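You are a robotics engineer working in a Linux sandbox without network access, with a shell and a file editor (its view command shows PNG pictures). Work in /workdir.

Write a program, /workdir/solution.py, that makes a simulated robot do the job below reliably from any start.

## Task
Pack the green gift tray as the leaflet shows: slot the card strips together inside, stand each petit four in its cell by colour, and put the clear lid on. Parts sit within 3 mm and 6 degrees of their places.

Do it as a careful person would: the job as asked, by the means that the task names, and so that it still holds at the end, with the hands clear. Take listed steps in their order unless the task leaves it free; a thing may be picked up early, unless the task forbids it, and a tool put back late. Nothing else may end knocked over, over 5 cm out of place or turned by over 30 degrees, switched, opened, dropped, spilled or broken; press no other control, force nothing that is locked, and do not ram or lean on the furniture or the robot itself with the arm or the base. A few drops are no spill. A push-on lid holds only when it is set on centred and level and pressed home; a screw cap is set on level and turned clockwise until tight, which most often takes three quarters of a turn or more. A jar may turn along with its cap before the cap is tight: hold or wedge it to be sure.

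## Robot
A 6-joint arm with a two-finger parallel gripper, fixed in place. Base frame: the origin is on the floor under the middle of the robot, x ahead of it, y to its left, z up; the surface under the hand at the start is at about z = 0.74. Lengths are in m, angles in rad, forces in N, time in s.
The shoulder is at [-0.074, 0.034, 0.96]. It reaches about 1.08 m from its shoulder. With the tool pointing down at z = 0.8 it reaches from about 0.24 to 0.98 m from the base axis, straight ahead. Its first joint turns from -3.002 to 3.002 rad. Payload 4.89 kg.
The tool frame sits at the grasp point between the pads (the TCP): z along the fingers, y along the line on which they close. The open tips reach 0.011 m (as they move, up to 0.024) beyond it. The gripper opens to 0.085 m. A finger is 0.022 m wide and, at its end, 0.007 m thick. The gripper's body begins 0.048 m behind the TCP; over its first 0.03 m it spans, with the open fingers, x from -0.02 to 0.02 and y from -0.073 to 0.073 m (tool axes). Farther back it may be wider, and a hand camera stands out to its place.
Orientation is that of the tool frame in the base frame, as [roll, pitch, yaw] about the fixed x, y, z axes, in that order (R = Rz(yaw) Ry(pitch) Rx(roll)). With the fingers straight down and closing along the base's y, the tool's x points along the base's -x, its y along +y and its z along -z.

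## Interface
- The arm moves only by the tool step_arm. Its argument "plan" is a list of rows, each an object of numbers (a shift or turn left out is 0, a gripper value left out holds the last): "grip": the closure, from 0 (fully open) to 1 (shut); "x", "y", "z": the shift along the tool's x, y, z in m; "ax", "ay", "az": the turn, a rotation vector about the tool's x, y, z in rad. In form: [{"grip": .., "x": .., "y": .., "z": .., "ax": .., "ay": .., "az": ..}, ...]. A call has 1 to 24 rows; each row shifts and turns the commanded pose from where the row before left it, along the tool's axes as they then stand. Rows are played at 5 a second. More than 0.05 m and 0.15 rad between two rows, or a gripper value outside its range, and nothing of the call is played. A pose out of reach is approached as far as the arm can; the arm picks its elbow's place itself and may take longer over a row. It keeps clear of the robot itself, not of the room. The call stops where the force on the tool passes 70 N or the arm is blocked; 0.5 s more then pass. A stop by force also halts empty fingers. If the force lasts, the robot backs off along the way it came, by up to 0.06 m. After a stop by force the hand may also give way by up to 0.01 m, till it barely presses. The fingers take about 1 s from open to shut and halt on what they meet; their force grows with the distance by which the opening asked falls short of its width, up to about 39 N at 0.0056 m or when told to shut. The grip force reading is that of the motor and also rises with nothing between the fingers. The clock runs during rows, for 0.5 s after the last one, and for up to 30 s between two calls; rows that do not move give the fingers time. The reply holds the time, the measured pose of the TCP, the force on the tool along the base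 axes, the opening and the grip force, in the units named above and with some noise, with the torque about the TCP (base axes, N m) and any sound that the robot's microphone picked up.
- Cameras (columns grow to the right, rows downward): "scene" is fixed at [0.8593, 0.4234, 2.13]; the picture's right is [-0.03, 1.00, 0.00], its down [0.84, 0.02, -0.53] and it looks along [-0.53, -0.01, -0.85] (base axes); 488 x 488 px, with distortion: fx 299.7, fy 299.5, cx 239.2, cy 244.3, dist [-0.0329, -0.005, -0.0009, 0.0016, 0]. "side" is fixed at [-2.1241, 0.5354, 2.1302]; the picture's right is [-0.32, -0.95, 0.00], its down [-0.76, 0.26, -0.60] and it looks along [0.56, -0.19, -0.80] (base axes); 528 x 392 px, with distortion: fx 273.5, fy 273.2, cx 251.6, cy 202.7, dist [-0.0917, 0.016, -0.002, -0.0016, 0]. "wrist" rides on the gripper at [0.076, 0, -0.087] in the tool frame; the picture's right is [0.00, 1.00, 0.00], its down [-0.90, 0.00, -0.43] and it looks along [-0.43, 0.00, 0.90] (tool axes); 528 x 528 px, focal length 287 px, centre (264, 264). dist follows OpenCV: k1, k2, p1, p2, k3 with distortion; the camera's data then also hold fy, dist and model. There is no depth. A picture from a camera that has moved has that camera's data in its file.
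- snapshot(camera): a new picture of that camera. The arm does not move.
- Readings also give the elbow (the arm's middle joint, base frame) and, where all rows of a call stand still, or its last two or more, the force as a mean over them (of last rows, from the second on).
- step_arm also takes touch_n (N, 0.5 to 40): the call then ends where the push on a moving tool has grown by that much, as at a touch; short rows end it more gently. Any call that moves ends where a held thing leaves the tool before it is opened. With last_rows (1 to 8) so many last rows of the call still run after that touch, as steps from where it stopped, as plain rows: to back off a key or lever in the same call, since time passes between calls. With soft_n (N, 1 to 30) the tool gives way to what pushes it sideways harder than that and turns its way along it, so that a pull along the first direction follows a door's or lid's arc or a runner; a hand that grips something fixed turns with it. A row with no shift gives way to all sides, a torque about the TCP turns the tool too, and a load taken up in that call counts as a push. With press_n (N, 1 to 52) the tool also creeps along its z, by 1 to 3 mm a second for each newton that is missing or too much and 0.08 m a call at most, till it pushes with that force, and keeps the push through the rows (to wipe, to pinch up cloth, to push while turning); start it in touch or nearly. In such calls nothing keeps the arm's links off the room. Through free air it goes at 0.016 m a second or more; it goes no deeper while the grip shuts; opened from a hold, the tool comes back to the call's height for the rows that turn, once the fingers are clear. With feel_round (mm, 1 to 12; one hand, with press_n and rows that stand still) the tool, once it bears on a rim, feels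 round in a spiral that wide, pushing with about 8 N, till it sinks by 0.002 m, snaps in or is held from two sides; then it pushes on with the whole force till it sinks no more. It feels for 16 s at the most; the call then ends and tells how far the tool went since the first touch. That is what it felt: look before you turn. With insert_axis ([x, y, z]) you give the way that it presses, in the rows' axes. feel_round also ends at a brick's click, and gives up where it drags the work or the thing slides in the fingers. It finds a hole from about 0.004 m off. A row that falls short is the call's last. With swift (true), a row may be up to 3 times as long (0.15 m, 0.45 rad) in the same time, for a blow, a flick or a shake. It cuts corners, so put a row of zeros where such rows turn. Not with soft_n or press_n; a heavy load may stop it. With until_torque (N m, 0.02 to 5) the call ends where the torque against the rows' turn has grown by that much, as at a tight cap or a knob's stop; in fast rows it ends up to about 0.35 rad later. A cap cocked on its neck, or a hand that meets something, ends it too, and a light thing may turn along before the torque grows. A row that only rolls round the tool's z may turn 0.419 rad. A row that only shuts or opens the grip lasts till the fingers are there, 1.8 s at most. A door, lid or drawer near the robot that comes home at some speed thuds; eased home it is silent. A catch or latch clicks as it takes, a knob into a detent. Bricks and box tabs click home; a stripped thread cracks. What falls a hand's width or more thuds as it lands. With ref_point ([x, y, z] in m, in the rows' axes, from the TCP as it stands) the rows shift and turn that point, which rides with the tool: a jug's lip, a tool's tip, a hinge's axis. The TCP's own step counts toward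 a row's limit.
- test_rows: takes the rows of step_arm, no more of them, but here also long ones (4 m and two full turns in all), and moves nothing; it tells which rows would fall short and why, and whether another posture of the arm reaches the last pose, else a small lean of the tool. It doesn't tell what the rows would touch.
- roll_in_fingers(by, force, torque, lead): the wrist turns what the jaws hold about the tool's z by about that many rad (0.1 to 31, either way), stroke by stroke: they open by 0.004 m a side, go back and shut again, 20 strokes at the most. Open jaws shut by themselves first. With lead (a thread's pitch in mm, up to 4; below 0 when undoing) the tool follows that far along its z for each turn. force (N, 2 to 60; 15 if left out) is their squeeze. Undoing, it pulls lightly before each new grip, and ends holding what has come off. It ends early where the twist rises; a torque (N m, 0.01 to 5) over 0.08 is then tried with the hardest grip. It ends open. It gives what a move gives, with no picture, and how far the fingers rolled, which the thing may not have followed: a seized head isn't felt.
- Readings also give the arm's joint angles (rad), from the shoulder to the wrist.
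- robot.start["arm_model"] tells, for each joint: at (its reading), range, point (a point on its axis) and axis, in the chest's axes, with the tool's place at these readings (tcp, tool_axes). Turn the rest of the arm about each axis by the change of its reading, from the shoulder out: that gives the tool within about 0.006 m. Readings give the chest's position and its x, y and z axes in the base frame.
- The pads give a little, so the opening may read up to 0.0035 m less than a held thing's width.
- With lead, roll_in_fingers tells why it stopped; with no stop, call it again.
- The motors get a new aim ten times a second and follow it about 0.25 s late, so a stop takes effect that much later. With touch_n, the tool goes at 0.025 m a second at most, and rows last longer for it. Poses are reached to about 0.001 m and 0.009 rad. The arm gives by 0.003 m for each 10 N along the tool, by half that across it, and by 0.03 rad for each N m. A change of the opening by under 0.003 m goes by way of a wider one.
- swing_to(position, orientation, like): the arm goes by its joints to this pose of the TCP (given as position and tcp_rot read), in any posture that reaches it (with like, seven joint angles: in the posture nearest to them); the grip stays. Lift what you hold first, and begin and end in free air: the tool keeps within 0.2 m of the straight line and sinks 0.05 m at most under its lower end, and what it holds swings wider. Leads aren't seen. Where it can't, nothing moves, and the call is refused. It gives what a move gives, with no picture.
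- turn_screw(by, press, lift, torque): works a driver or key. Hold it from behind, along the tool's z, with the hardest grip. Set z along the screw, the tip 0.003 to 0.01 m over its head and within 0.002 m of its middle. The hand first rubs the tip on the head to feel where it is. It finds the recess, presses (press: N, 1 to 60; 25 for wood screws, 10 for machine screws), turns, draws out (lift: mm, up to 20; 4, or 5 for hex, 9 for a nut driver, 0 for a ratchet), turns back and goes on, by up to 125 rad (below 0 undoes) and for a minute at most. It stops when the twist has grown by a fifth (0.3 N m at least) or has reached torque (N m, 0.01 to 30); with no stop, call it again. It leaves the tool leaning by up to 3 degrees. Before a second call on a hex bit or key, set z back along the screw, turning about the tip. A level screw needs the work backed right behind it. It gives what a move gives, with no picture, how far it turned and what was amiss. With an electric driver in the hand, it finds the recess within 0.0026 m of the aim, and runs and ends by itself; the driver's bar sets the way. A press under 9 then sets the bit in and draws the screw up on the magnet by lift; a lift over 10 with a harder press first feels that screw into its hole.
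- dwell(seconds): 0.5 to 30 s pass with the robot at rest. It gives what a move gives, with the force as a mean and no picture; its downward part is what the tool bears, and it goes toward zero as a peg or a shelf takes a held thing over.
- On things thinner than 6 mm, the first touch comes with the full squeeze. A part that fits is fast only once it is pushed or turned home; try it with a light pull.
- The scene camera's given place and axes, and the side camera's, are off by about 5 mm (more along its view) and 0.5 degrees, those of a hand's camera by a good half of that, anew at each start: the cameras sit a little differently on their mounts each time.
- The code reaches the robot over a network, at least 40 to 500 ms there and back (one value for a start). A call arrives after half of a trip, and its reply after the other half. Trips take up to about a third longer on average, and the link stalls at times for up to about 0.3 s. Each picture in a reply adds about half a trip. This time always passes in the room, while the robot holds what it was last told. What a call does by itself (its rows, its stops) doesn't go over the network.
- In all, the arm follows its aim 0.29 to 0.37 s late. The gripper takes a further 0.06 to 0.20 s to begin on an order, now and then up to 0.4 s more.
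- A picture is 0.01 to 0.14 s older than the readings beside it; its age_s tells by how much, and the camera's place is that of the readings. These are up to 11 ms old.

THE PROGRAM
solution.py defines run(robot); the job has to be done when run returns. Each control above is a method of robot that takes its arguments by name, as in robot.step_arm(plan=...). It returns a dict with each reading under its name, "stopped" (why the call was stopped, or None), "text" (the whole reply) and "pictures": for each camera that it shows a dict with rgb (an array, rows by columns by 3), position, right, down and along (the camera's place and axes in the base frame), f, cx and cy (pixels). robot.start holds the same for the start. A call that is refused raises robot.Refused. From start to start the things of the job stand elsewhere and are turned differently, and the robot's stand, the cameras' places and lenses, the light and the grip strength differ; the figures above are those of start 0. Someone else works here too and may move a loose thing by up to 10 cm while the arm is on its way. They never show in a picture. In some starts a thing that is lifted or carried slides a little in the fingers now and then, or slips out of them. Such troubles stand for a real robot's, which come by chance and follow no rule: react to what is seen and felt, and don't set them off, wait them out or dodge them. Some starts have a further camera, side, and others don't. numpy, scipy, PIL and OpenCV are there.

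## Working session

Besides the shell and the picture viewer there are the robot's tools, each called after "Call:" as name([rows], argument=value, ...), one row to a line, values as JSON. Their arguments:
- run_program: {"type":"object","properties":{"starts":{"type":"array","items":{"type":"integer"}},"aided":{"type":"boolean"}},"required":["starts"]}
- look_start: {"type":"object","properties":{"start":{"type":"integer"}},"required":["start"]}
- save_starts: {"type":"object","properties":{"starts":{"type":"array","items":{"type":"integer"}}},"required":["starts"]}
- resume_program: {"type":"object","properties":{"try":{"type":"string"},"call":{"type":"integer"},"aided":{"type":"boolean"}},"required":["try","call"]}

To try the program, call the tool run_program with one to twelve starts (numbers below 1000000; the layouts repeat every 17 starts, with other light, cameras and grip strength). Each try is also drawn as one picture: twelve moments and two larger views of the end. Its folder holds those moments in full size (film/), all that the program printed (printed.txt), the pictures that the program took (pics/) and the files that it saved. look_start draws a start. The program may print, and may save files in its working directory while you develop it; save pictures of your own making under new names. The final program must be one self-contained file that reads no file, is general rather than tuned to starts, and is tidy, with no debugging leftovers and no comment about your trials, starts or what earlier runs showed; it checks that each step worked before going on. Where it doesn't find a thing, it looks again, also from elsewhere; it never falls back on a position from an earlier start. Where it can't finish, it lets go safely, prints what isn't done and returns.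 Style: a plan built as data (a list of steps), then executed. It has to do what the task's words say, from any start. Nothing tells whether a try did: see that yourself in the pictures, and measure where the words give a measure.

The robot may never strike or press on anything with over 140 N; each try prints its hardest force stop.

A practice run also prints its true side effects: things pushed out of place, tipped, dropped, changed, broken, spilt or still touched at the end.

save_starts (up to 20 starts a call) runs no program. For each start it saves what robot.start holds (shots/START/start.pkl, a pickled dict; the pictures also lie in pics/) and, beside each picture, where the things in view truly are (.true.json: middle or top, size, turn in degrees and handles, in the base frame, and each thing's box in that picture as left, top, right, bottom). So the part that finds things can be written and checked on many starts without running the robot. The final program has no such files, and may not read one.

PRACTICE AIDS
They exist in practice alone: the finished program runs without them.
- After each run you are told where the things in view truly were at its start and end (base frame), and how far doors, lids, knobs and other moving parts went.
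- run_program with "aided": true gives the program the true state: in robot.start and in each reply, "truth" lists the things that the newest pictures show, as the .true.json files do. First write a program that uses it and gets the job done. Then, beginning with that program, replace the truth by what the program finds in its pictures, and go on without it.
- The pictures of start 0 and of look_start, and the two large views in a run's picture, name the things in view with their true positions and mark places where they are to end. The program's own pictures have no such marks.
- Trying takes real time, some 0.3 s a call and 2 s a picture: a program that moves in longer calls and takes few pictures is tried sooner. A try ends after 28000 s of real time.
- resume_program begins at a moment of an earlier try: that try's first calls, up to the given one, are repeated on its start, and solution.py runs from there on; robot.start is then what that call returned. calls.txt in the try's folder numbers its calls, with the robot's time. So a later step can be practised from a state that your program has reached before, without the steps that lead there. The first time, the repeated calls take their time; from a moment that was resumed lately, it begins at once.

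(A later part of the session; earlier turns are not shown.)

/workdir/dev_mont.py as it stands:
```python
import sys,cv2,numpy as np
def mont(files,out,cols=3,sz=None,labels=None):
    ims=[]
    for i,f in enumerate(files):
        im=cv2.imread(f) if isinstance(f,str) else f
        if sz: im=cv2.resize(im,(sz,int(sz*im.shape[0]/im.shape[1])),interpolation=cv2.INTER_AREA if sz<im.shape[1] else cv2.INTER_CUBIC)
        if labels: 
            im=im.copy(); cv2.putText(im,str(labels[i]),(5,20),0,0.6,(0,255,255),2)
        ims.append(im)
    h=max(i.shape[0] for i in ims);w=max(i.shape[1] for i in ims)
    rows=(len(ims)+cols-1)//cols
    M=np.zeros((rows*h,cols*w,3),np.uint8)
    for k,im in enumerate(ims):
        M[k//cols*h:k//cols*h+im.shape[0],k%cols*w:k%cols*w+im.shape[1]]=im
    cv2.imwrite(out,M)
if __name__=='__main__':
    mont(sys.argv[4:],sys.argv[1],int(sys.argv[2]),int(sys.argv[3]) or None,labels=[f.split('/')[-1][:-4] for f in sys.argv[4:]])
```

View /workdir/v/wrist_a.png

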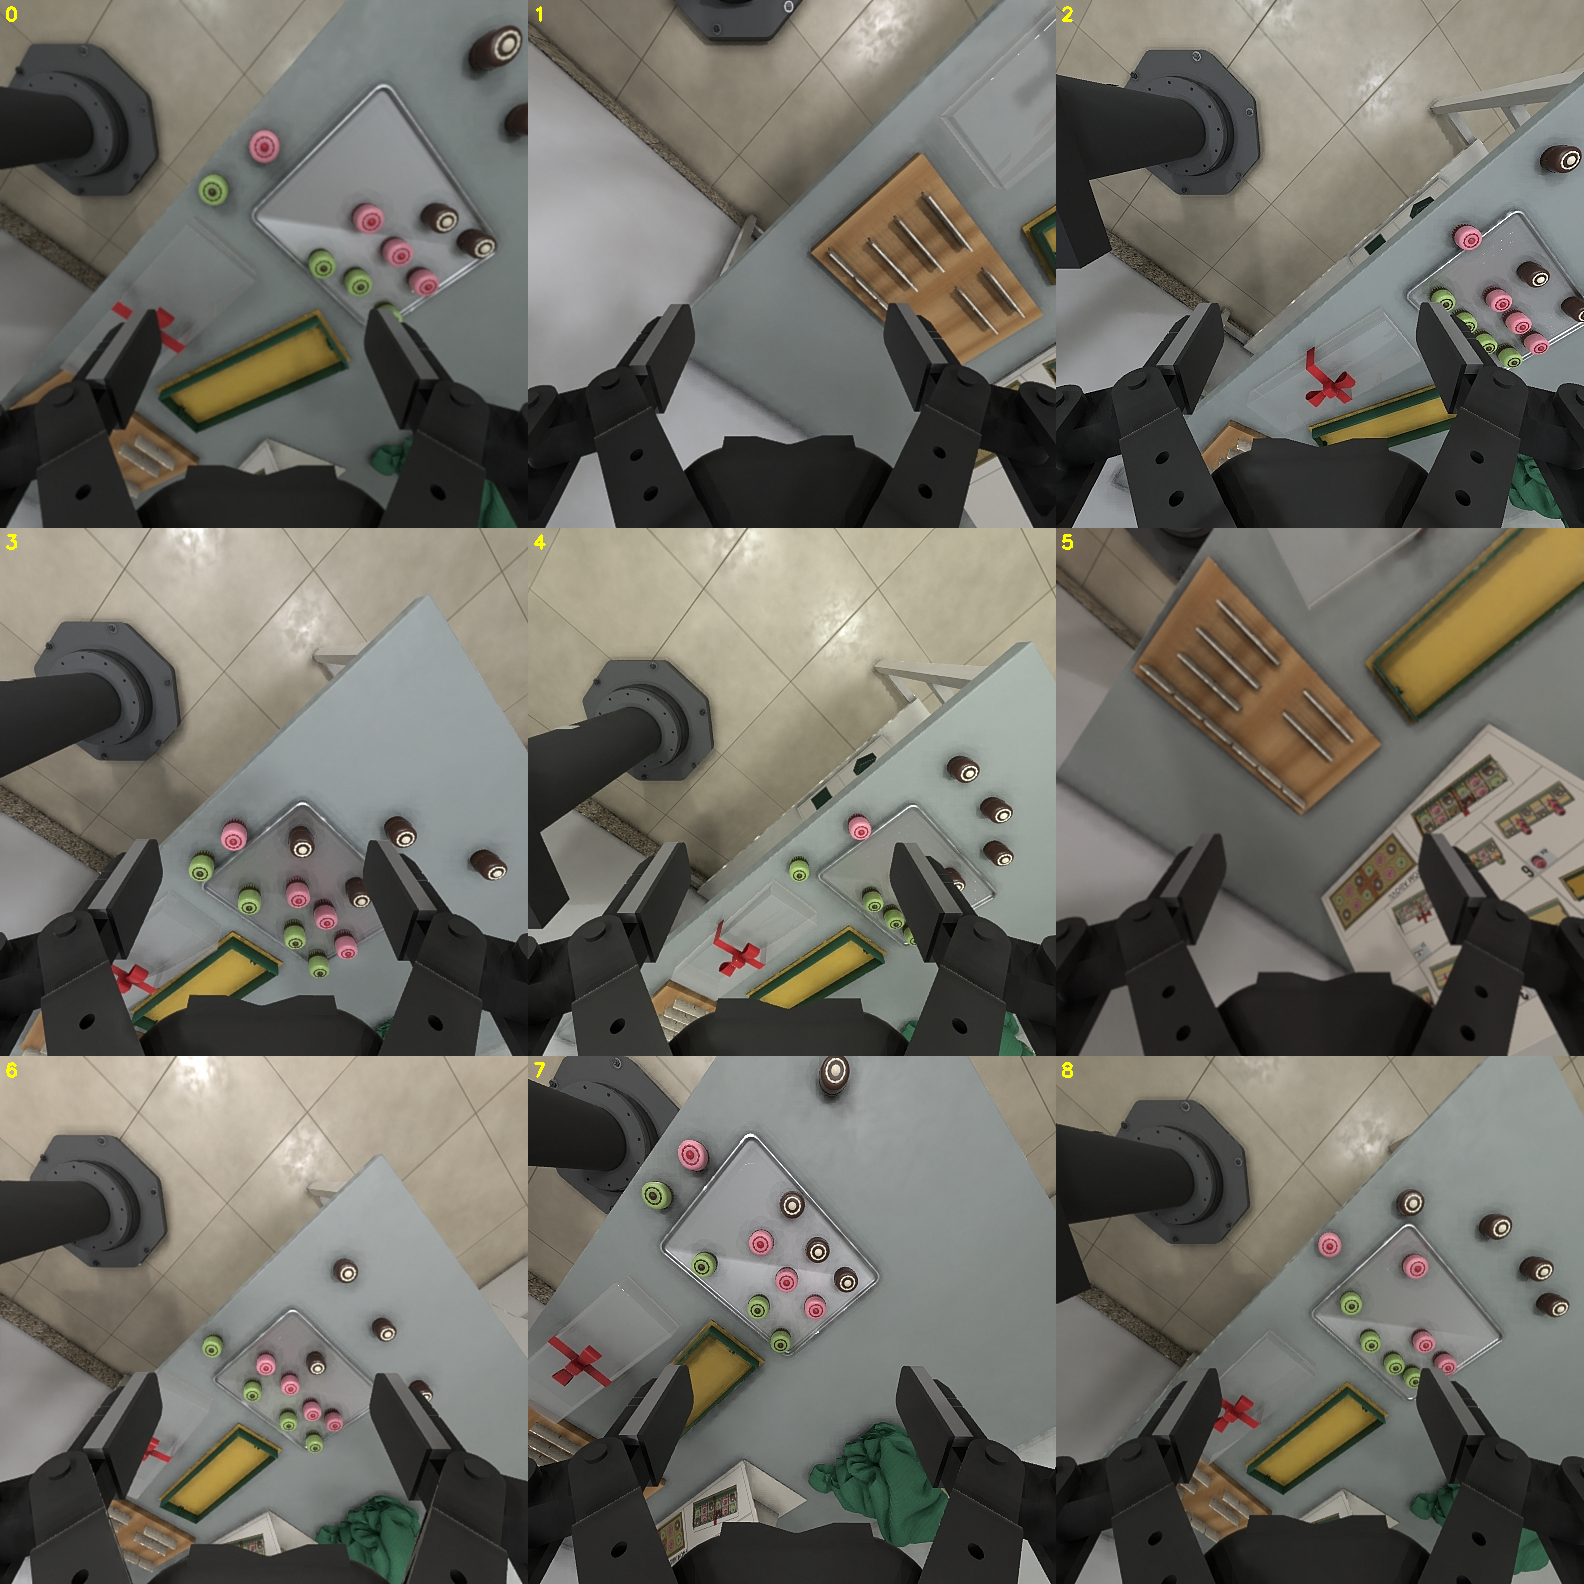

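View /workdir/v/scene_a.png

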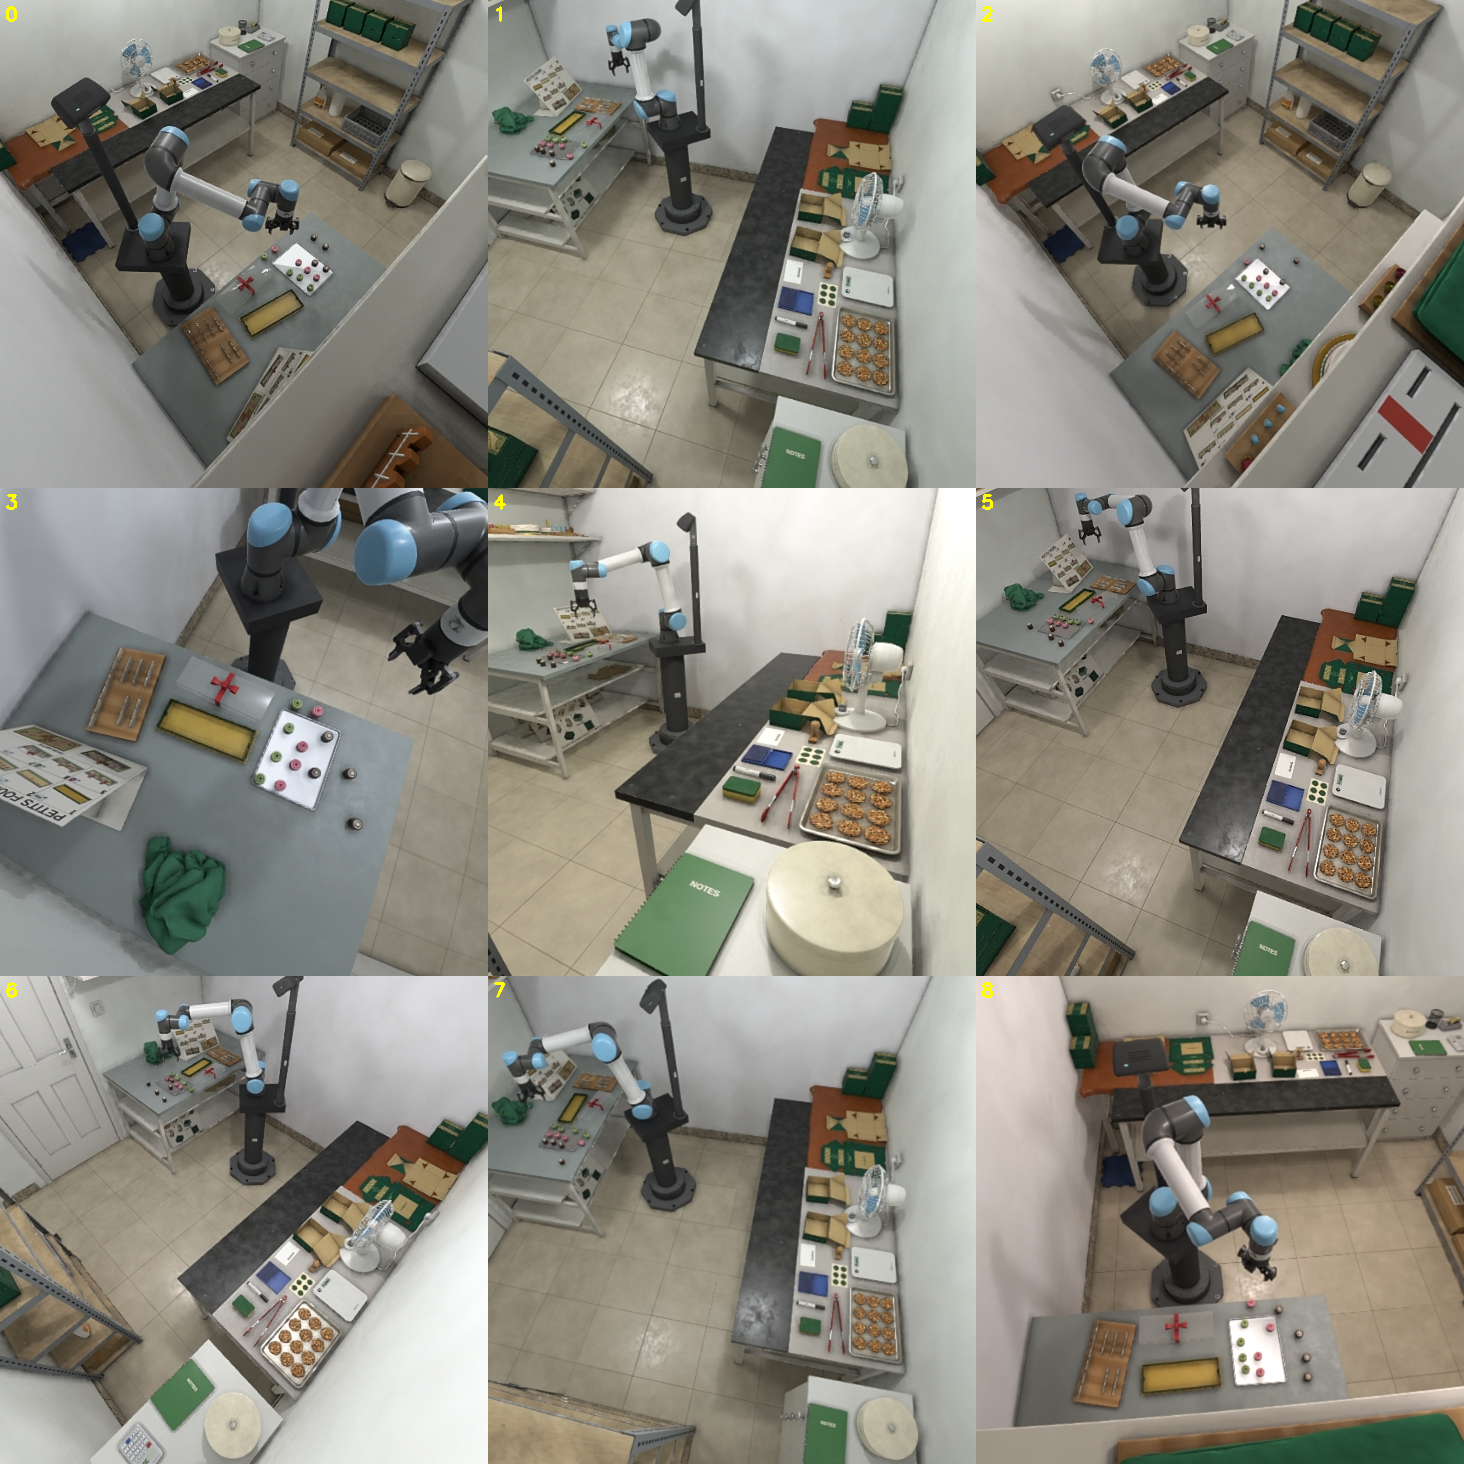

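View /workdir/v/wrist_b.png

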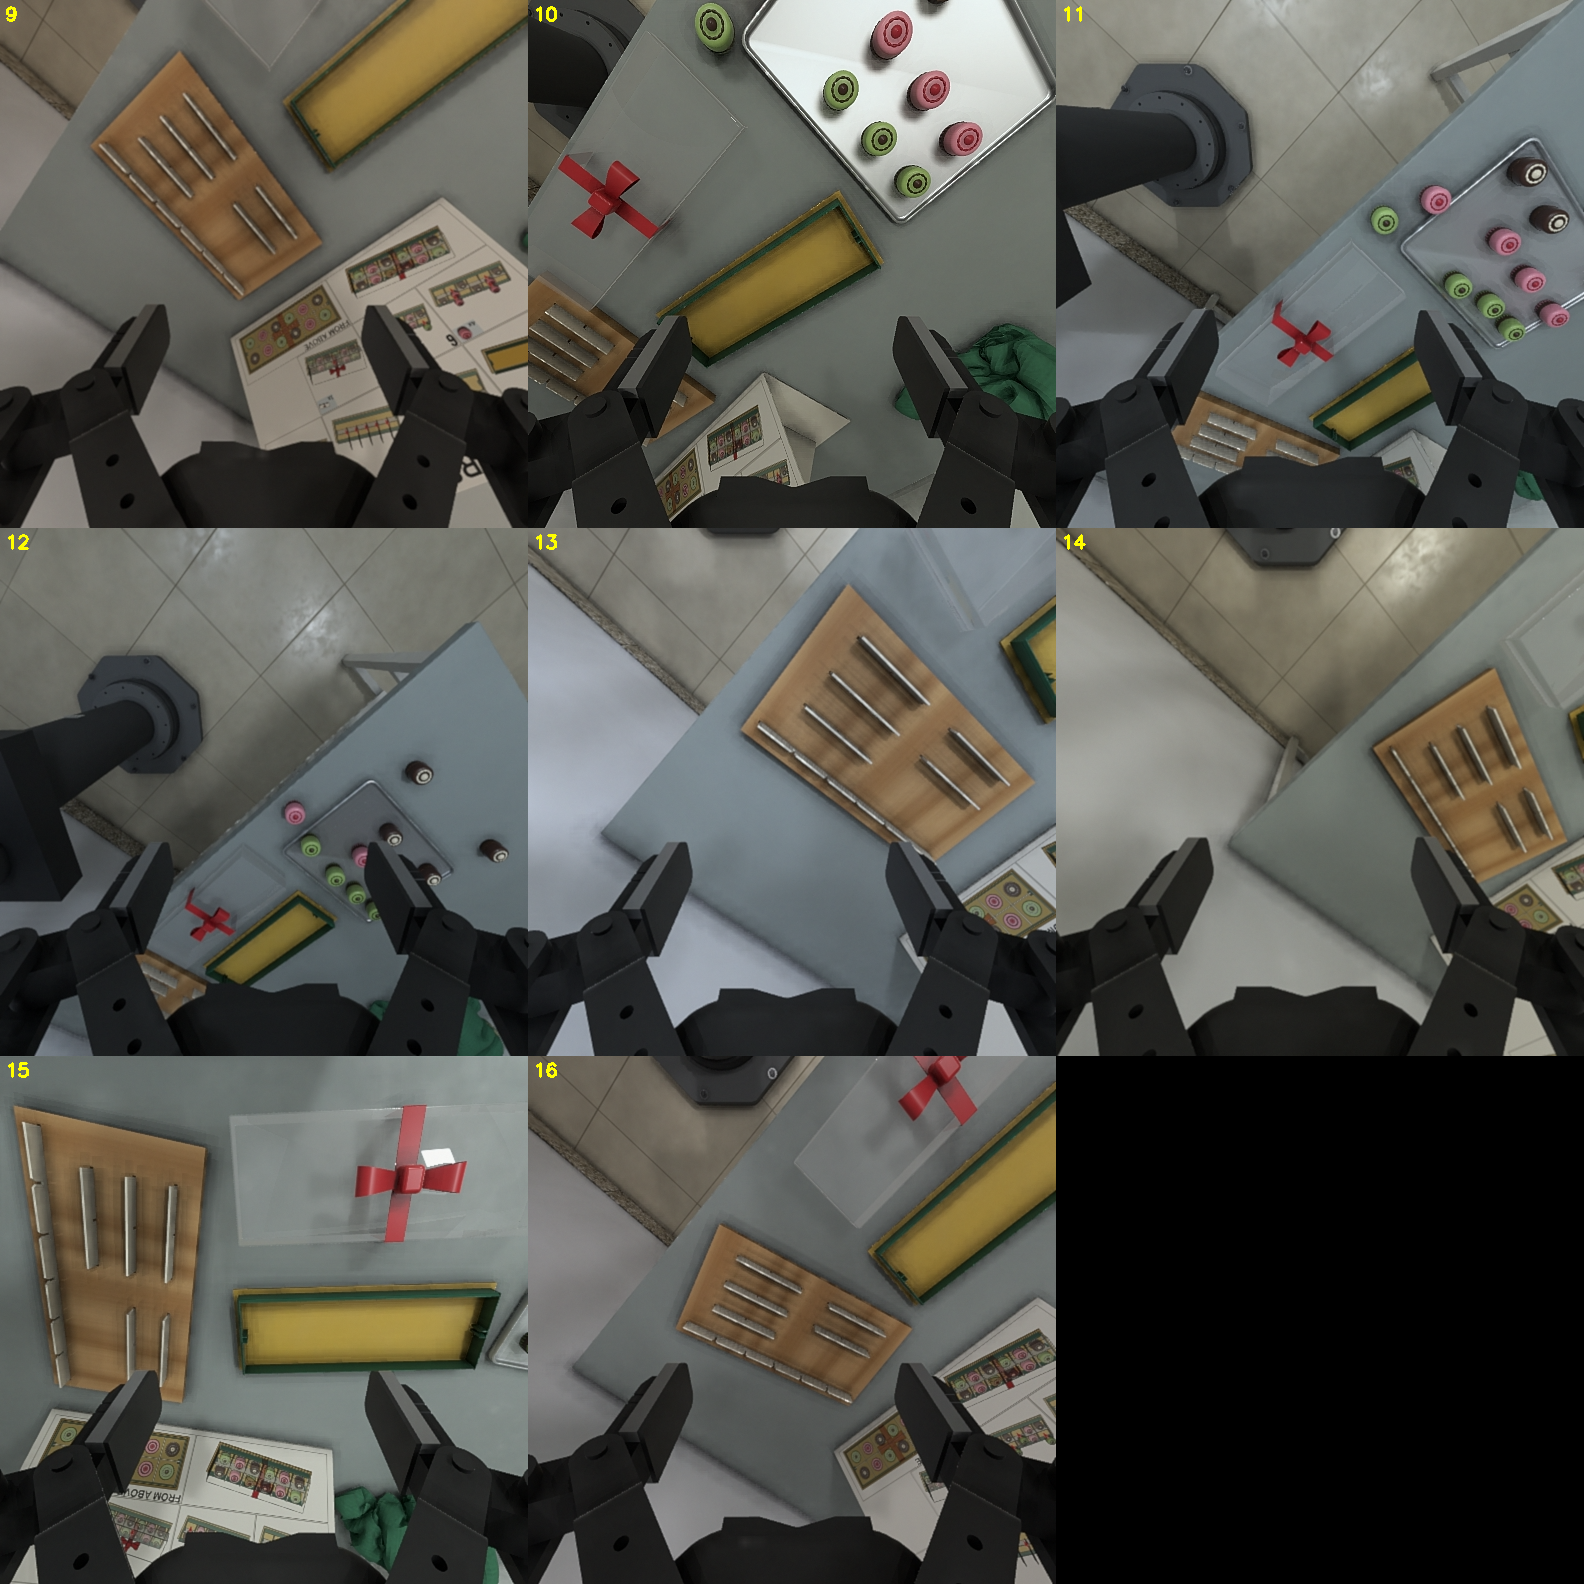

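View /workdir/v/scene_b.png

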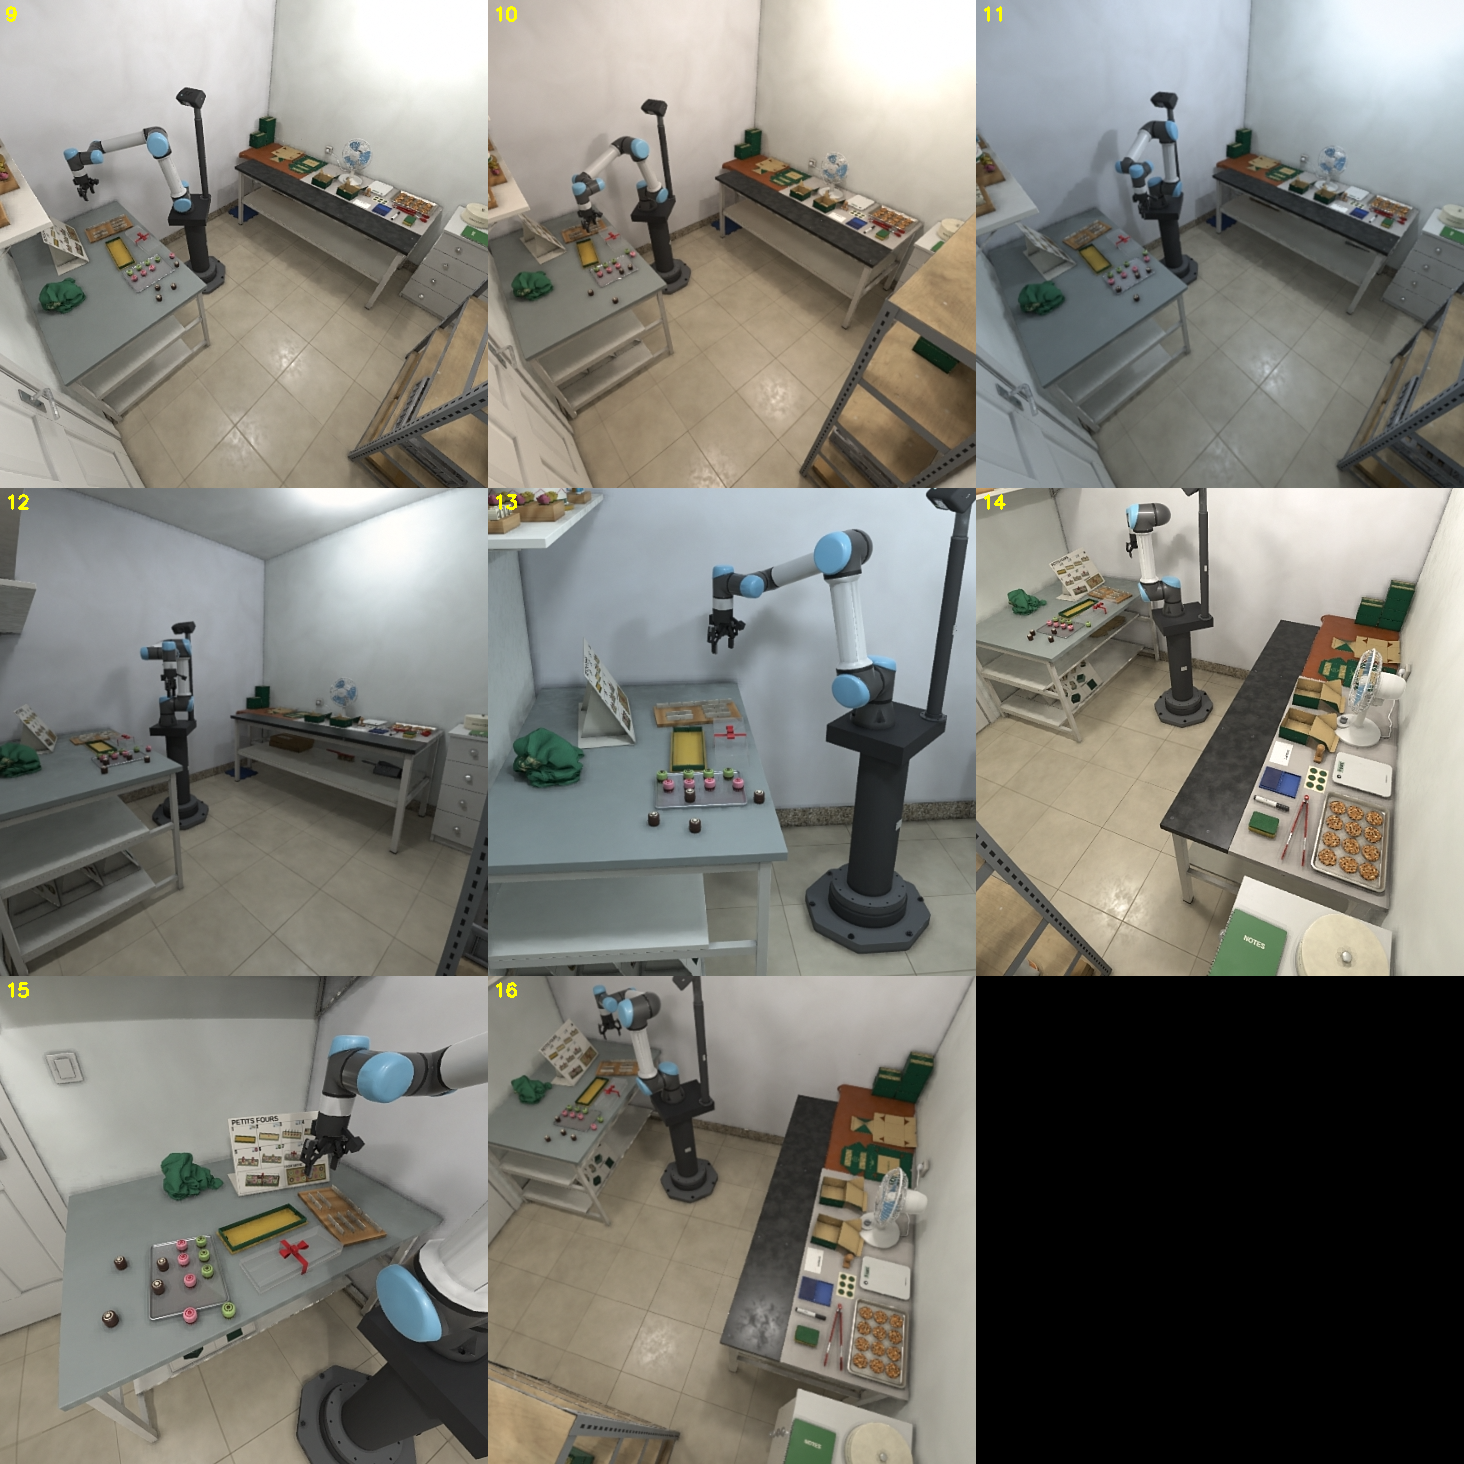

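```bash
cd /workdir; mkdir -p dev; cat > dev/base.py <<'E'
import numpy as np, cv2, pickle
from scipy.spatial.transform import Rotation as Rot
def rpy(r): return Rot.from_euler('xyz',r).as_matrix()
def down(yaw,pitch=0.0):
    # camera looks toward heading yaw; pitch>0 tips fingers toward heading
    return Rot.from_euler('z',yaw).as_matrix()@Rot.from_euler('y',-pitch).as_matrix()@np.diag([-1.,1,-1])
CAM=np.array([0.076,0,-0.087])
class Arm:
    def __init__(s,robot):
        s.r=robot; s.last=robot.start; s.sync(); s.n=0; s.log=[]
    def sync(s):
        s.p=np.array(s.last['position']); s.R=rpy(s.last['tcp_rot'])
    def rows(s,p,R,step=0.045,turn=0.14,grip=None,n=None):
        d=np.array(p)-s.p; w=Rot.from_matrix(s.R.T@R).as_rotvec()
        n=n or max(1,int(np.ceil(max(np.linalg.norm(d)/step,np.linalg.norm(w)/turn))))
        out=[];Rk=s.R
        for k in range(n):
            l=Rk.T@d/n
            row=dict(x=l[0],y=l[1],z=l[2],ax=w[0]/n,ay=w[1]/n,az=w[2]/n)
            if grip is not None: row['grip']=grip
            out.append({a:float(b) for a,b in row.items()}); Rk=Rk@Rot.from_rotvec(w/n).as_matrix()
        s.p=np.array(p,float); s.R=R
        return out
    def play(s,rows,**kw):
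        for i in range(0,len(rows),24):
            s.last=s.r.step_arm(plan=rows[i:i+24],**kw)
            if s.last['stopped']:
                print('STOP',s.last['stopped']); s.sync(); break
        return s.last
    def go(s,p,R=None,grip=None,step=0.045,hold=0,**kw):
        r=s.play(s.rows(p,s.R if R is None else R,grip=grip,step=step)+[{'x':0.}]*hold,**kw)
        s.report('go')
        return r
    def grip(s,g,hold=2):
        r=s.play([{'grip':g}]+[{'x':0.}]*hold); s.report('grip %.3f'%g); return r
    def report(s,tag):
        l=s.last
        print(tag,'t',l['clock'],'pos',l['position'],'err mm',np.round((np.array(l['position'])-s.p)*1000,1),'rot',np.round(Rot.from_matrix(rpy(l['tcp_rot'])@s.R.T).as_rotvec(),4),'F',l['force'],'T',l['torque'],'w',l['gripper_width'],'gf',l['grasp_force'],'pics',list(l.get('pictures',{})))
    def snap(s,name,cam='wrist'):
        r=s.r.snapshot(camera=cam)
        pickle.dump(r,open('%s.pkl'%name,'wb'))
        cv2.imwrite('%s.png'%name,r['pictures'][cam]['rgb'][:,:,::-1])
        return r
    def camat(s,c,R,**kw):
        return s.go(np.array(c)-R@CAM,R,hold=1,**kw)
def ray(pic,u,v):
    return np.array(pic['along'])+np.array(pic['right'])*(u-pic['cx'])/pic['f']+np.array(pic['down'])*(v-pic['cy'])/pic['f']
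def hit(pic,u,v,z):
    d=ray(pic,u,v); c=np.array(pic['position']); return c+d*(z-c[2])/d[2]
def proj(pic,P):
    q=np.asarray(P)-pic['position']; z=q@pic['along']
    return np.stack([pic['cx']+pic['f']*(q@pic['right'])/z,pic['cy']+pic['f']*(q@pic['down'])/z],-1)
E
python3 -c "
import sys;sys.path.insert(0,'dev')
from base import *
s=pickle.load(open('shots/15/start.pkl','rb'))
p=s['pictures']['wrist']
for u,v,z in [(55,354,.74),(333,393,.74),(411,122,.80),(231,60,.78),(240,190,.74)]: print(hit(p,u,v,z))
print(Rot.from_matrix(down(0)).as_euler('xyz'),down(0,0.5))
"
```

```text
[ 0.70486279 -0.28464711  0.74      ]
[0.78576975 0.13529967 0.74      ]
[0.39771695 0.14676028 0.8       ]
[ 0.35165031 -0.00266807  0.78      ]
[ 0.46520667 -0.00229754  0.74      ]
[3.14159265 0.         3.14159265] [[-0.87758256  0.          0.47942554]
 [ 0.          1.          0.        ]
 [-0.47942554  0.         -0.87758256]]
```

```bash
cd /workdir; cat > dev/ex1.py <<'E'
def run(robot):
    a=Arm(robot)
    print(robot.start['text'])
    yaw=np.radians(-11)
    n=np.array([np.cos(yaw),np.sin(yaw),0]); l=np.array([-np.sin(yaw),np.cos(yaw),0]); up=np.array([0,0,1.])
    b=np.array([0.745,-0.075,0.74])
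    lean=np.radians(22); su=up*np.cos(lean)+n*np.sin(lean); nn=-n*np.cos(lean)+up*np.sin(lean)
    R=down(yaw,np.radians(35))
    look=R@np.array([-0.43,0,0.9])
    r=a.camat(b+su*0.13-look*0.33,R); print(r['text'])
    a.snap('leaf_all')
    k=0
    for h in (0.21,0.12,0.04):
        for s in ((0.13,0,-0.13) if h!=0.12 else (-0.13,0,0.13)):
            a.camat(b+su*h+l*s-look*0.19,R)
            a.snap('leaf_%d'%k);k+=1
    a.camat(b+su*0.13-look*0.33,R)
    # tray
    R=down(0,np.radians(-20))
    a.camat([0.53,0.143,1.0],R); a.snap('tray_top')
    R=down(np.pi/2,0)
    a.camat([0.567,0.14,0.92],R); a.snap('tray_end')
    R=down(0,0)
    a.camat([0.47,0.143,0.92],R); a.snap('tray_side')
    a.camat([0.47,0.143,1.0],R)
    a.camat([0.30,0.143,0.98],R); a.snap('lid_side')
    R=down(np.radians(-101),0)
    a.camat([0.52,-0.0,0.96],R); a.snap('rack_side')
    a.camat([0.45,-0.11,0.91],R); a.snap('rack_long')
    a.camat([0.45,0.02,0.91],R); a.snap('rack_short')
E
cat dev/base.py dev/ex1.py > solution.py
```

```text
(no output)
```

Call:
run_program(starts=[15], aided=true)

```text
start 15: the program ran to its end; ended at 42 s after 36 calls; force stops 0; side effects: none; picture: runs/003_start15/film.png
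truly, at the start (base frame, m): green gift tray middle [0.567, 0.143, 0.752], turned -88.0 degrees; long card strip middle [0.495, -0.207, 0.759], turned -11.0 degrees; short card strip middle [0.45, -0.071, 0.759], turned -11.0 degrees; short card strip middle [0.443, -0.11, 0.759], turned -11.0 degrees; short card strip middle [0.435, -0.149, 0.759], turned -11.0 degrees; short card strip middle [0.588, -0.097, 0.759], turned -11.0 degrees; short card strip middle [0.58, -0.137, 0.759], turned -11.0 degrees; brown chocolate petit four middle [0.44, 0.646, 0.757], turned 1.0 degrees; pink raspberry petit four middle [0.362, 0.472, 0.757], turned 58.0 degrees; green pistachio petit four middle [0.333, 0.385, 0.757], turned 94.0 degrees; brown chocolate petit four middle [0.475, 0.522, 0.761], turned 73.0 degrees; pink raspberry petit four middle [0.455, 0.441, 0.761], turned -98.0 degrees; green pistachio petit four middle [0.463, 0.388, 0.761], turned -102.0 degrees; green pistachio petit four middle [0.522, 0.375, 0.761], turned -102.0 degrees; pink raspberry petit four middle [0.534, 0.434, 0.761], turned -102.0 degrees; brown chocolate petit four middle [0.547, 0.493, 0.761], turned -102.0 degrees
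truly, at the end (base frame, m): green gift tray middle [0.567, 0.143, 0.752], turned -88.0 degrees; long card strip middle [0.495, -0.207, 0.759], turned -11.0 degrees; short card strip middle [0.45, -0.071, 0.759], turned -11.0 degrees; short card strip middle [0.443, -0.11, 0.759], turned -11.0 degrees; short card strip middle [0.435, -0.149, 0.759], turned -11.0 degrees; short card strip middle [0.588, -0.097, 0.759], turned -11.0 degrees; short card strip middle [0.58, -0.137, 0.759], turned -11.0 degrees; brown chocolate petit four middle [0.44, 0.646, 0.757], turned 1.0 degrees; pink raspberry petit four middle [0.362, 0.472, 0.757], turned 58.0 degrees; green pistachio petit four middle [0.333, 0.385, 0.757], turned 94.0 degrees; brown chocolate petit four middle [0.475, 0.522, 0.761], turned 73.0 degrees; pink raspberry petit four middle [0.455, 0.441, 0.761], turned -98.0 degrees; green pistachio petit four middle [0.463, 0.388, 0.761], turned -102.0 degrees; green pistachio petit four middle [0.522, 0.375, 0.761], turned -102.0 degrees; pink raspberry petit four middle [0.534, 0.434, 0.761], turned -102.0 degrees; brown chocolate petit four middle [0.547, 0.493, 0.761], turned -102.0 degrees
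o t 7.9 pos [0.7466, -0.2077, 0.9998] err mm [ 1.1 -0.2 -0.4] rot [ 0.0004  0.0039 -0.0008] F [0.1, 0.2, -0.2] T [-0.01, 0.02, 0.01] w 0.085 gf 0.0 pics []
go t 9.7 pos [0.713, -0.2016, 0.918] err mm [ 0.6 -0.5  1.2] rot [-0.0005  0.004  -0.0015] F [-0.4, 0.5, 0.9] T [-0.02, 0.01, 0.01] w 0.085 gf 0.1 pics []
go t 11.6 pos [0.7365, -0.0738, 0.9169] err mm [-0.7 -0.3  0.1] rot [-0.0005  0.004  -0.0015] F [0.2, -0.5, 0.3] T [0.0, -0.02, 0.02] w 0.085 gf 0.1 pics []
go t 13.4 pos [0.7598, 0.0539, 0.9166] err mm [-2.3 -0.2 -0.2] rot [-0.0005  0.004  -0.0015] F [0.5, 0.5, -0.3] T [0.02, -0.01, 0.01] w 0.085 gf 0.1 pics []
go t 15.1 pos [0.7318, 0.0599, 0.8409] err mm [-0.8  0.1 -1.7] rot [-0.0005  0.004  -0.0015] F [0.4, -0.2, -0.2] T [-0.01, -0.05, 0.03] w 0.085 gf 0.1 pics []
go t 16.9 pos [0.7077, -0.0668, 0.843] err mm [-0.1  1.   0.4] rot [ 0.0004  0.0039 -0.0008] F [0.4, -0.4, 0.1] T [-0.02, -0.01, 0.0] w 0.085 gf 0.0 pics []
go t 18.7 pos [0.6832, -0.1963, 0.8445] err mm [ 0.2 -0.9  1.9] rot [ 0.0004  0.0039 -0.0018] F [-1.0, 0.4, 0.6] T [-0.03, 0.01, 0.0] w 0.085 gf 0.1 pics []
go t 21.0 pos [0.6232, -0.0487, 0.996] err mm [1.6 2.3 1.2] rot [-0.0005  0.004  -0.0015] F [-0.1, -0.4, 0.3] T [0.0, 0.01, 0.0] w 0.085 gf 0.1 pics []
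go t 23.4 pos [0.5703, 0.1409, 0.8933] err mm [-1.4 -2.1  1. ] rot [ 0.0004 -0.0031  0.0005] F [-0.7, -0.3, 0.6] T [0.0, -0.02, 0.03] w 0.085 gf 0.0 pics []
go t 27.1 pos [0.5672, 0.2175, 0.8329] err mm [ 0.2  1.5 -0.1] rot [-0.001   0.0004  0.0018] F [0.1, 0.0, 0.1] T [0.04, 0.0, 0.04] w 0.085 gf 0.1 pics []
go t 30.7 pos [0.5464, 0.1428, 0.8336] err mm [ 0.4 -0.2  0.6] rot [ 0.0004 -0.003  -0.0016] F [-0.1, 0.4, 0.1] T [0.01, -0.04, 0.0] w 0.085 gf 0.0 pics []
go t 32.3 pos [0.5457, 0.1438, 0.9125] err mm [-0.3  0.8 -0.5] rot [ 0.0004 -0.003  -0.0016] F [-0.2, 0.5, -0.6] T [-0.02, -0.01, -0.02] w 0.085 gf 0.0 pics []
go t 34.1 pos [0.3754, 0.1442, 0.8938] err mm [-0.6  1.2  0.8] rot [ 0.0004 -0.003  -0.0016] F [0.8, 0.6, 0.0] T [-0.02, 0.0, 0.01] w 0.085 gf 0.0 pics []
go t 38.0 pos [0.5074, -0.0758, 0.8739] err mm [ 1.9 -1.2  0.9] rot [-0.0023 -0.0012  0.0002] F [0.0, 0.0, 0.7] T [0.01, 0.03, -0.04] w 0.085 gf 0.1 pics []
go t 40.0 pos [0.4382, -0.1828, 0.8237] err mm [2.7 1.8 0.7] rot [0.0011 0.0004 0.0002] F [-0.2, 0.2, -0.1] T [-0.03, 0.0, -0.01] w 0.085 gf 0.1 pics []
go t 41.9 pos [0.4359, -0.0525, 0.8228] err mm [ 0.4  2.1 -0.2] rot [-0.0011 -0.0002  0.0002] F [-0.6, 0.5, 0.1] T [0.01, -0.01, 0.01] w 0.085 gf 0.1 pics []
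```

```bash
cd /workdir; ls runs/003_start15 runs/003_start15/*/; head -40 runs/003_start15/printed.txt | cut -c1-250; cat runs/003_start15/calls.txt | head
```

```text
runs/003_start15:
calls.txt
film
film.png
leaf_0.pkl
leaf_0.png
leaf_1.pkl
leaf_1.png
leaf_2.pkl
leaf_2.png
leaf_3.pkl
leaf_3.png
leaf_4.pkl
leaf_4.png
leaf_5.pkl
leaf_5.png
leaf_6.pkl
leaf_6.png
leaf_7.pkl
leaf_7.png
leaf_8.pkl
leaf_8.png
leaf_all.pkl
leaf_all.png
lid_side.pkl
lid_side.png
pics
printed.txt
rack_long.pkl
rack_long.png
rack_short.pkl
rack_short.png
rack_side.pkl
rack_side.png
solution.py
tray_end.pkl
tray_end.png
tray_side.pkl
tray_side.png
tray_top.pkl
tray_top.png

runs/003_start15/film/:
00_0s.png
01_6s.png
02_6s.png
03_12s.png
04_17s.png
05_17s.png
06_23s.png
07_23s.png
08_31s.png
09_38s.png
10_38s.png
11_42s.png

runs/003_start15/pics/:
000_scene.json
000_scene.png
000_side.json
000_side.png
000_wrist.json
000_wrist.png
002_wrist.json
002_wrist.png
004_wrist.json
004_wrist.png
007_wrist.json
007_wrist.png
009_wrist.json
009_wrist.png
011_wrist.json
011_wrist.png
014_wrist.json
014_wrist.png
016_wrist.json
016_wrist.png
018_wrist.json
018_wrist.png
021_wrist.json
021_wrist.png
023_wrist.json
023_wrist.png
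027_wrist.json
027_wrist.png
029_wrist.json
029_wrist.png
032_wrist.json
032_wrist.png
035_wrist.json
035_wrist.png
038_wrist.json
038_wrist.png
040_wrist.json
040_wrist.png
042_wrist.json
042_wrist.png
clock: 0.0
position: [0.4774, 0.0252, 0.9794]
tcp_rot: [-3.141, 0.0, 3.142]
force: [0.8, 0.2, -0.7]
torque: [0.02, -0.02, 0.02]
gripper_width: 0.085
grasp_force: 0.0
joint angles: [-0.265, -0.147, 0.0, 2.135, 1.988, 1.571, -0.267]
elbow: [0.0017, 0.0237, 1.3817]
chest position: [-0.0, 0.0001, 0.9599]
chest axes: [[1.0, 0.0004, 0.0], [-0.0004, 1.0, 0.0], [0.0, 0.0, 1.0]]
go t 2.0 pos [0.6219, -0.0499, 0.9955] err mm [0.3 1.1 0.7] rot [-0.0002  0.006  -0.0015] F [-0.1, -0.5, 0.3] T [-0.02, 0.0, -0.01] w 0.085 gf 0.1 pics []
clock: 2.0
position: [0.6219, -0.0499, 0.9955]
tcp_rot: [-3.14, 0.605, 2.949]
force: [-0.1, -0.5, 0.3]
torque: [-0.02, 0.0, -0.01]
gripper_width: 0.085
grasp_force: 0.1
joint angles: [-0.374, 0.044, 0.0, 2.208, 2.85, 1.47, -0.148]
elbow: [0.0773, 0.0008, 1.3846]
joints allow a turn about the tool's z of: [3.142, -2.793]
chest position: [-0.0, 0.0001, 0.9599]
chest axes: [[1.0, 0.0, 0.0], [0.0, 1.0, 0.0], [0.0, 0.0, 1.0]]
go t 4.2 pos [0.7961, 0.0475, 0.9998] err mm [ 1.  -0.2 -0.4] rot [-0.0002  0.006  -0.0015] F [-0.5, -0.1, -0.4] T [-0.04, 0.03, -0.01] w 0.085 gf 0.1 pics []
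go t 6.1 pos [0.7736, -0.0801, 1.0003] err mm [ 3.3 -0.2  0.1] rot [ 0.0004  0.0039 -0.0008] F [0.4, -0.1, -0.1] T [0.0, -0.01, -0.01] w 0.085 gf 0.0 pics []
go t 7.9 pos [0.7466, -0.2077, 0.9998] err mm [ 1.1 -0.2 -0.4] rot [ 0.0004  0.0039 -0.0008] F [0.1, 0.2, -0.2] T [-0.01, 0.02, 0.01] w 0.085 gf 0.0 pics []
go t 9.7 pos [0.713, -0.2016, 0.918] err mm [ 0.6 -0.5  1.2] rot [-0.0005  0.004  -0.0015] F [-0.4, 0.5, 0.9] T [-0.02, 0.01, 0.01] w 0.085 gf 0.1 pics []
go t 11.6 pos [0.7365, -0.0738, 0.9169] err mm [-0.7 -0.3  0.1] rot [-0.0005  0.004  -0.0015] F [0.2, -0.5, 0.3] T [0.0, -0.02, 0.02] w 0.085 gf 0.1 pics []
go t 13.4 pos [0.7598, 0.0539, 0.9166] err mm [-2.3 -0.2 -0.2] rot [-0.0005  0.004  -0.0015] F [0.5, 0.5, -0.3] T [0.02, -0.01, 0.01] w 0.085 gf 0.1 pics []
go t 15.1 pos [0.7318, 0.0599, 0.8409] err mm [-0.8  0.1 -1.7] rot [-0.0005  0.004  -0.0015] F [0.4, -0.2, -0.2] T [-0.01, -0.05, 0.03] w 0.085 gf 0.1 pics []
go t 16.9 pos [0.7077, -0.0668, 0.843] err mm [-0.1  1.   0.4] rot [ 0.0004  0.0039 -0.0008] F [0.4, -0.4, 0.1] T [-0.02, -0.01, 0.0] w 0.085 gf 0.0 pics []
go t 18.7 pos [0.6832, -0.1963, 0.8445] err mm [ 0.2 -0.9  1.9] rot [ 0.0004  0.0039 -0.0018] F [-1.0, 0.4, 0.6] T [-0.03, 0.01, 0.0] w 0.085 gf 0.1 pics []
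go t 21.0 pos [0.6232, -0.0487, 0.996] err mm [1.6 2.3 1.2] rot [-0.0005  0.004  -0.0015] F [-0.1, -0.4, 0.3] T [0.0, 0.01, 0.0] w 0.085 gf 0.1 pics []
go t 23.4 pos [0.5703, 0.1409, 0.8933] err mm [-1.4 -2.1  1. ] rot [ 0.0004 -0.0031  0.0005] F [-0.7, -0.3, 0.6] T [0.0, -0.02, 0.03] w 0.085 gf 0.0 pics []
go t 27.1 pos [0.5672, 0.2175, 0.8329] err mm [ 0.2  1.5 -0.1] rot [-0.001   0.0004  0.0018] F [0.1, 0.0, 0.1] T [0.04, 0.0, 0.04] w 0.085 gf 0.1 pics []
go t 30.7 pos [0.5464, 0.1428, 0.8336] err mm [ 0.4 -0.2  0.6] rot [ 0.0004 -0.003  -0.0016] F [-0.1, 0.4, 0.1] T [0.01, -0.04, 0.0] w 0.085 gf 0.0 pics []
go t 32.3 pos [0.5457, 0.1438, 0.9125] err mm [-0.3  0.8 -0.5] rot [ 0.0004 -0.003  -0.0016] F [-0.2, 0.5, -0.6] T [-0.02, -0.01, -0.02] w 0.085 gf 0.0 pics []
go t 34.1 pos [0.3754, 0.1442, 0.8938] err mm [-0.6  1.2  0.8] rot [ 0.0004 -0.003  -0.0016] F [0.8, 0.6, 0.0] T [-0.02, 0.0, 0.01] w 0.085 gf 0.0 pics []
go t 38.0 pos [0.5074, -0.0758, 0.8739] err mm [ 1.9 -1.2  0.9] rot [-0.0023 -0.0012  0.0002] F [0.0, 0.0, 0.7] T [0.01, 0.03, -0.04] w 0.085 gf 0.1 pics []
1 2.0 s step_arm
2 2.1 s snapshot
3 4.2 s step_arm
4 4.4 s snapshot
5 6.1 s step_arm
6 6.2 s snapshot
7 7.9 s step_arm
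8 8.1 s snapshot
9 9.7 s step_arm
10 9.9 s snapshot
```

```bash
cd /workdir; python3 dev_mont.py v/a.png 3 0 runs/003_start15/leaf_[0-8].png; python3 dev_mont.py v/b.png 1 1400 runs/003_start15/leaf_all.png
```

```text
(no output)
```

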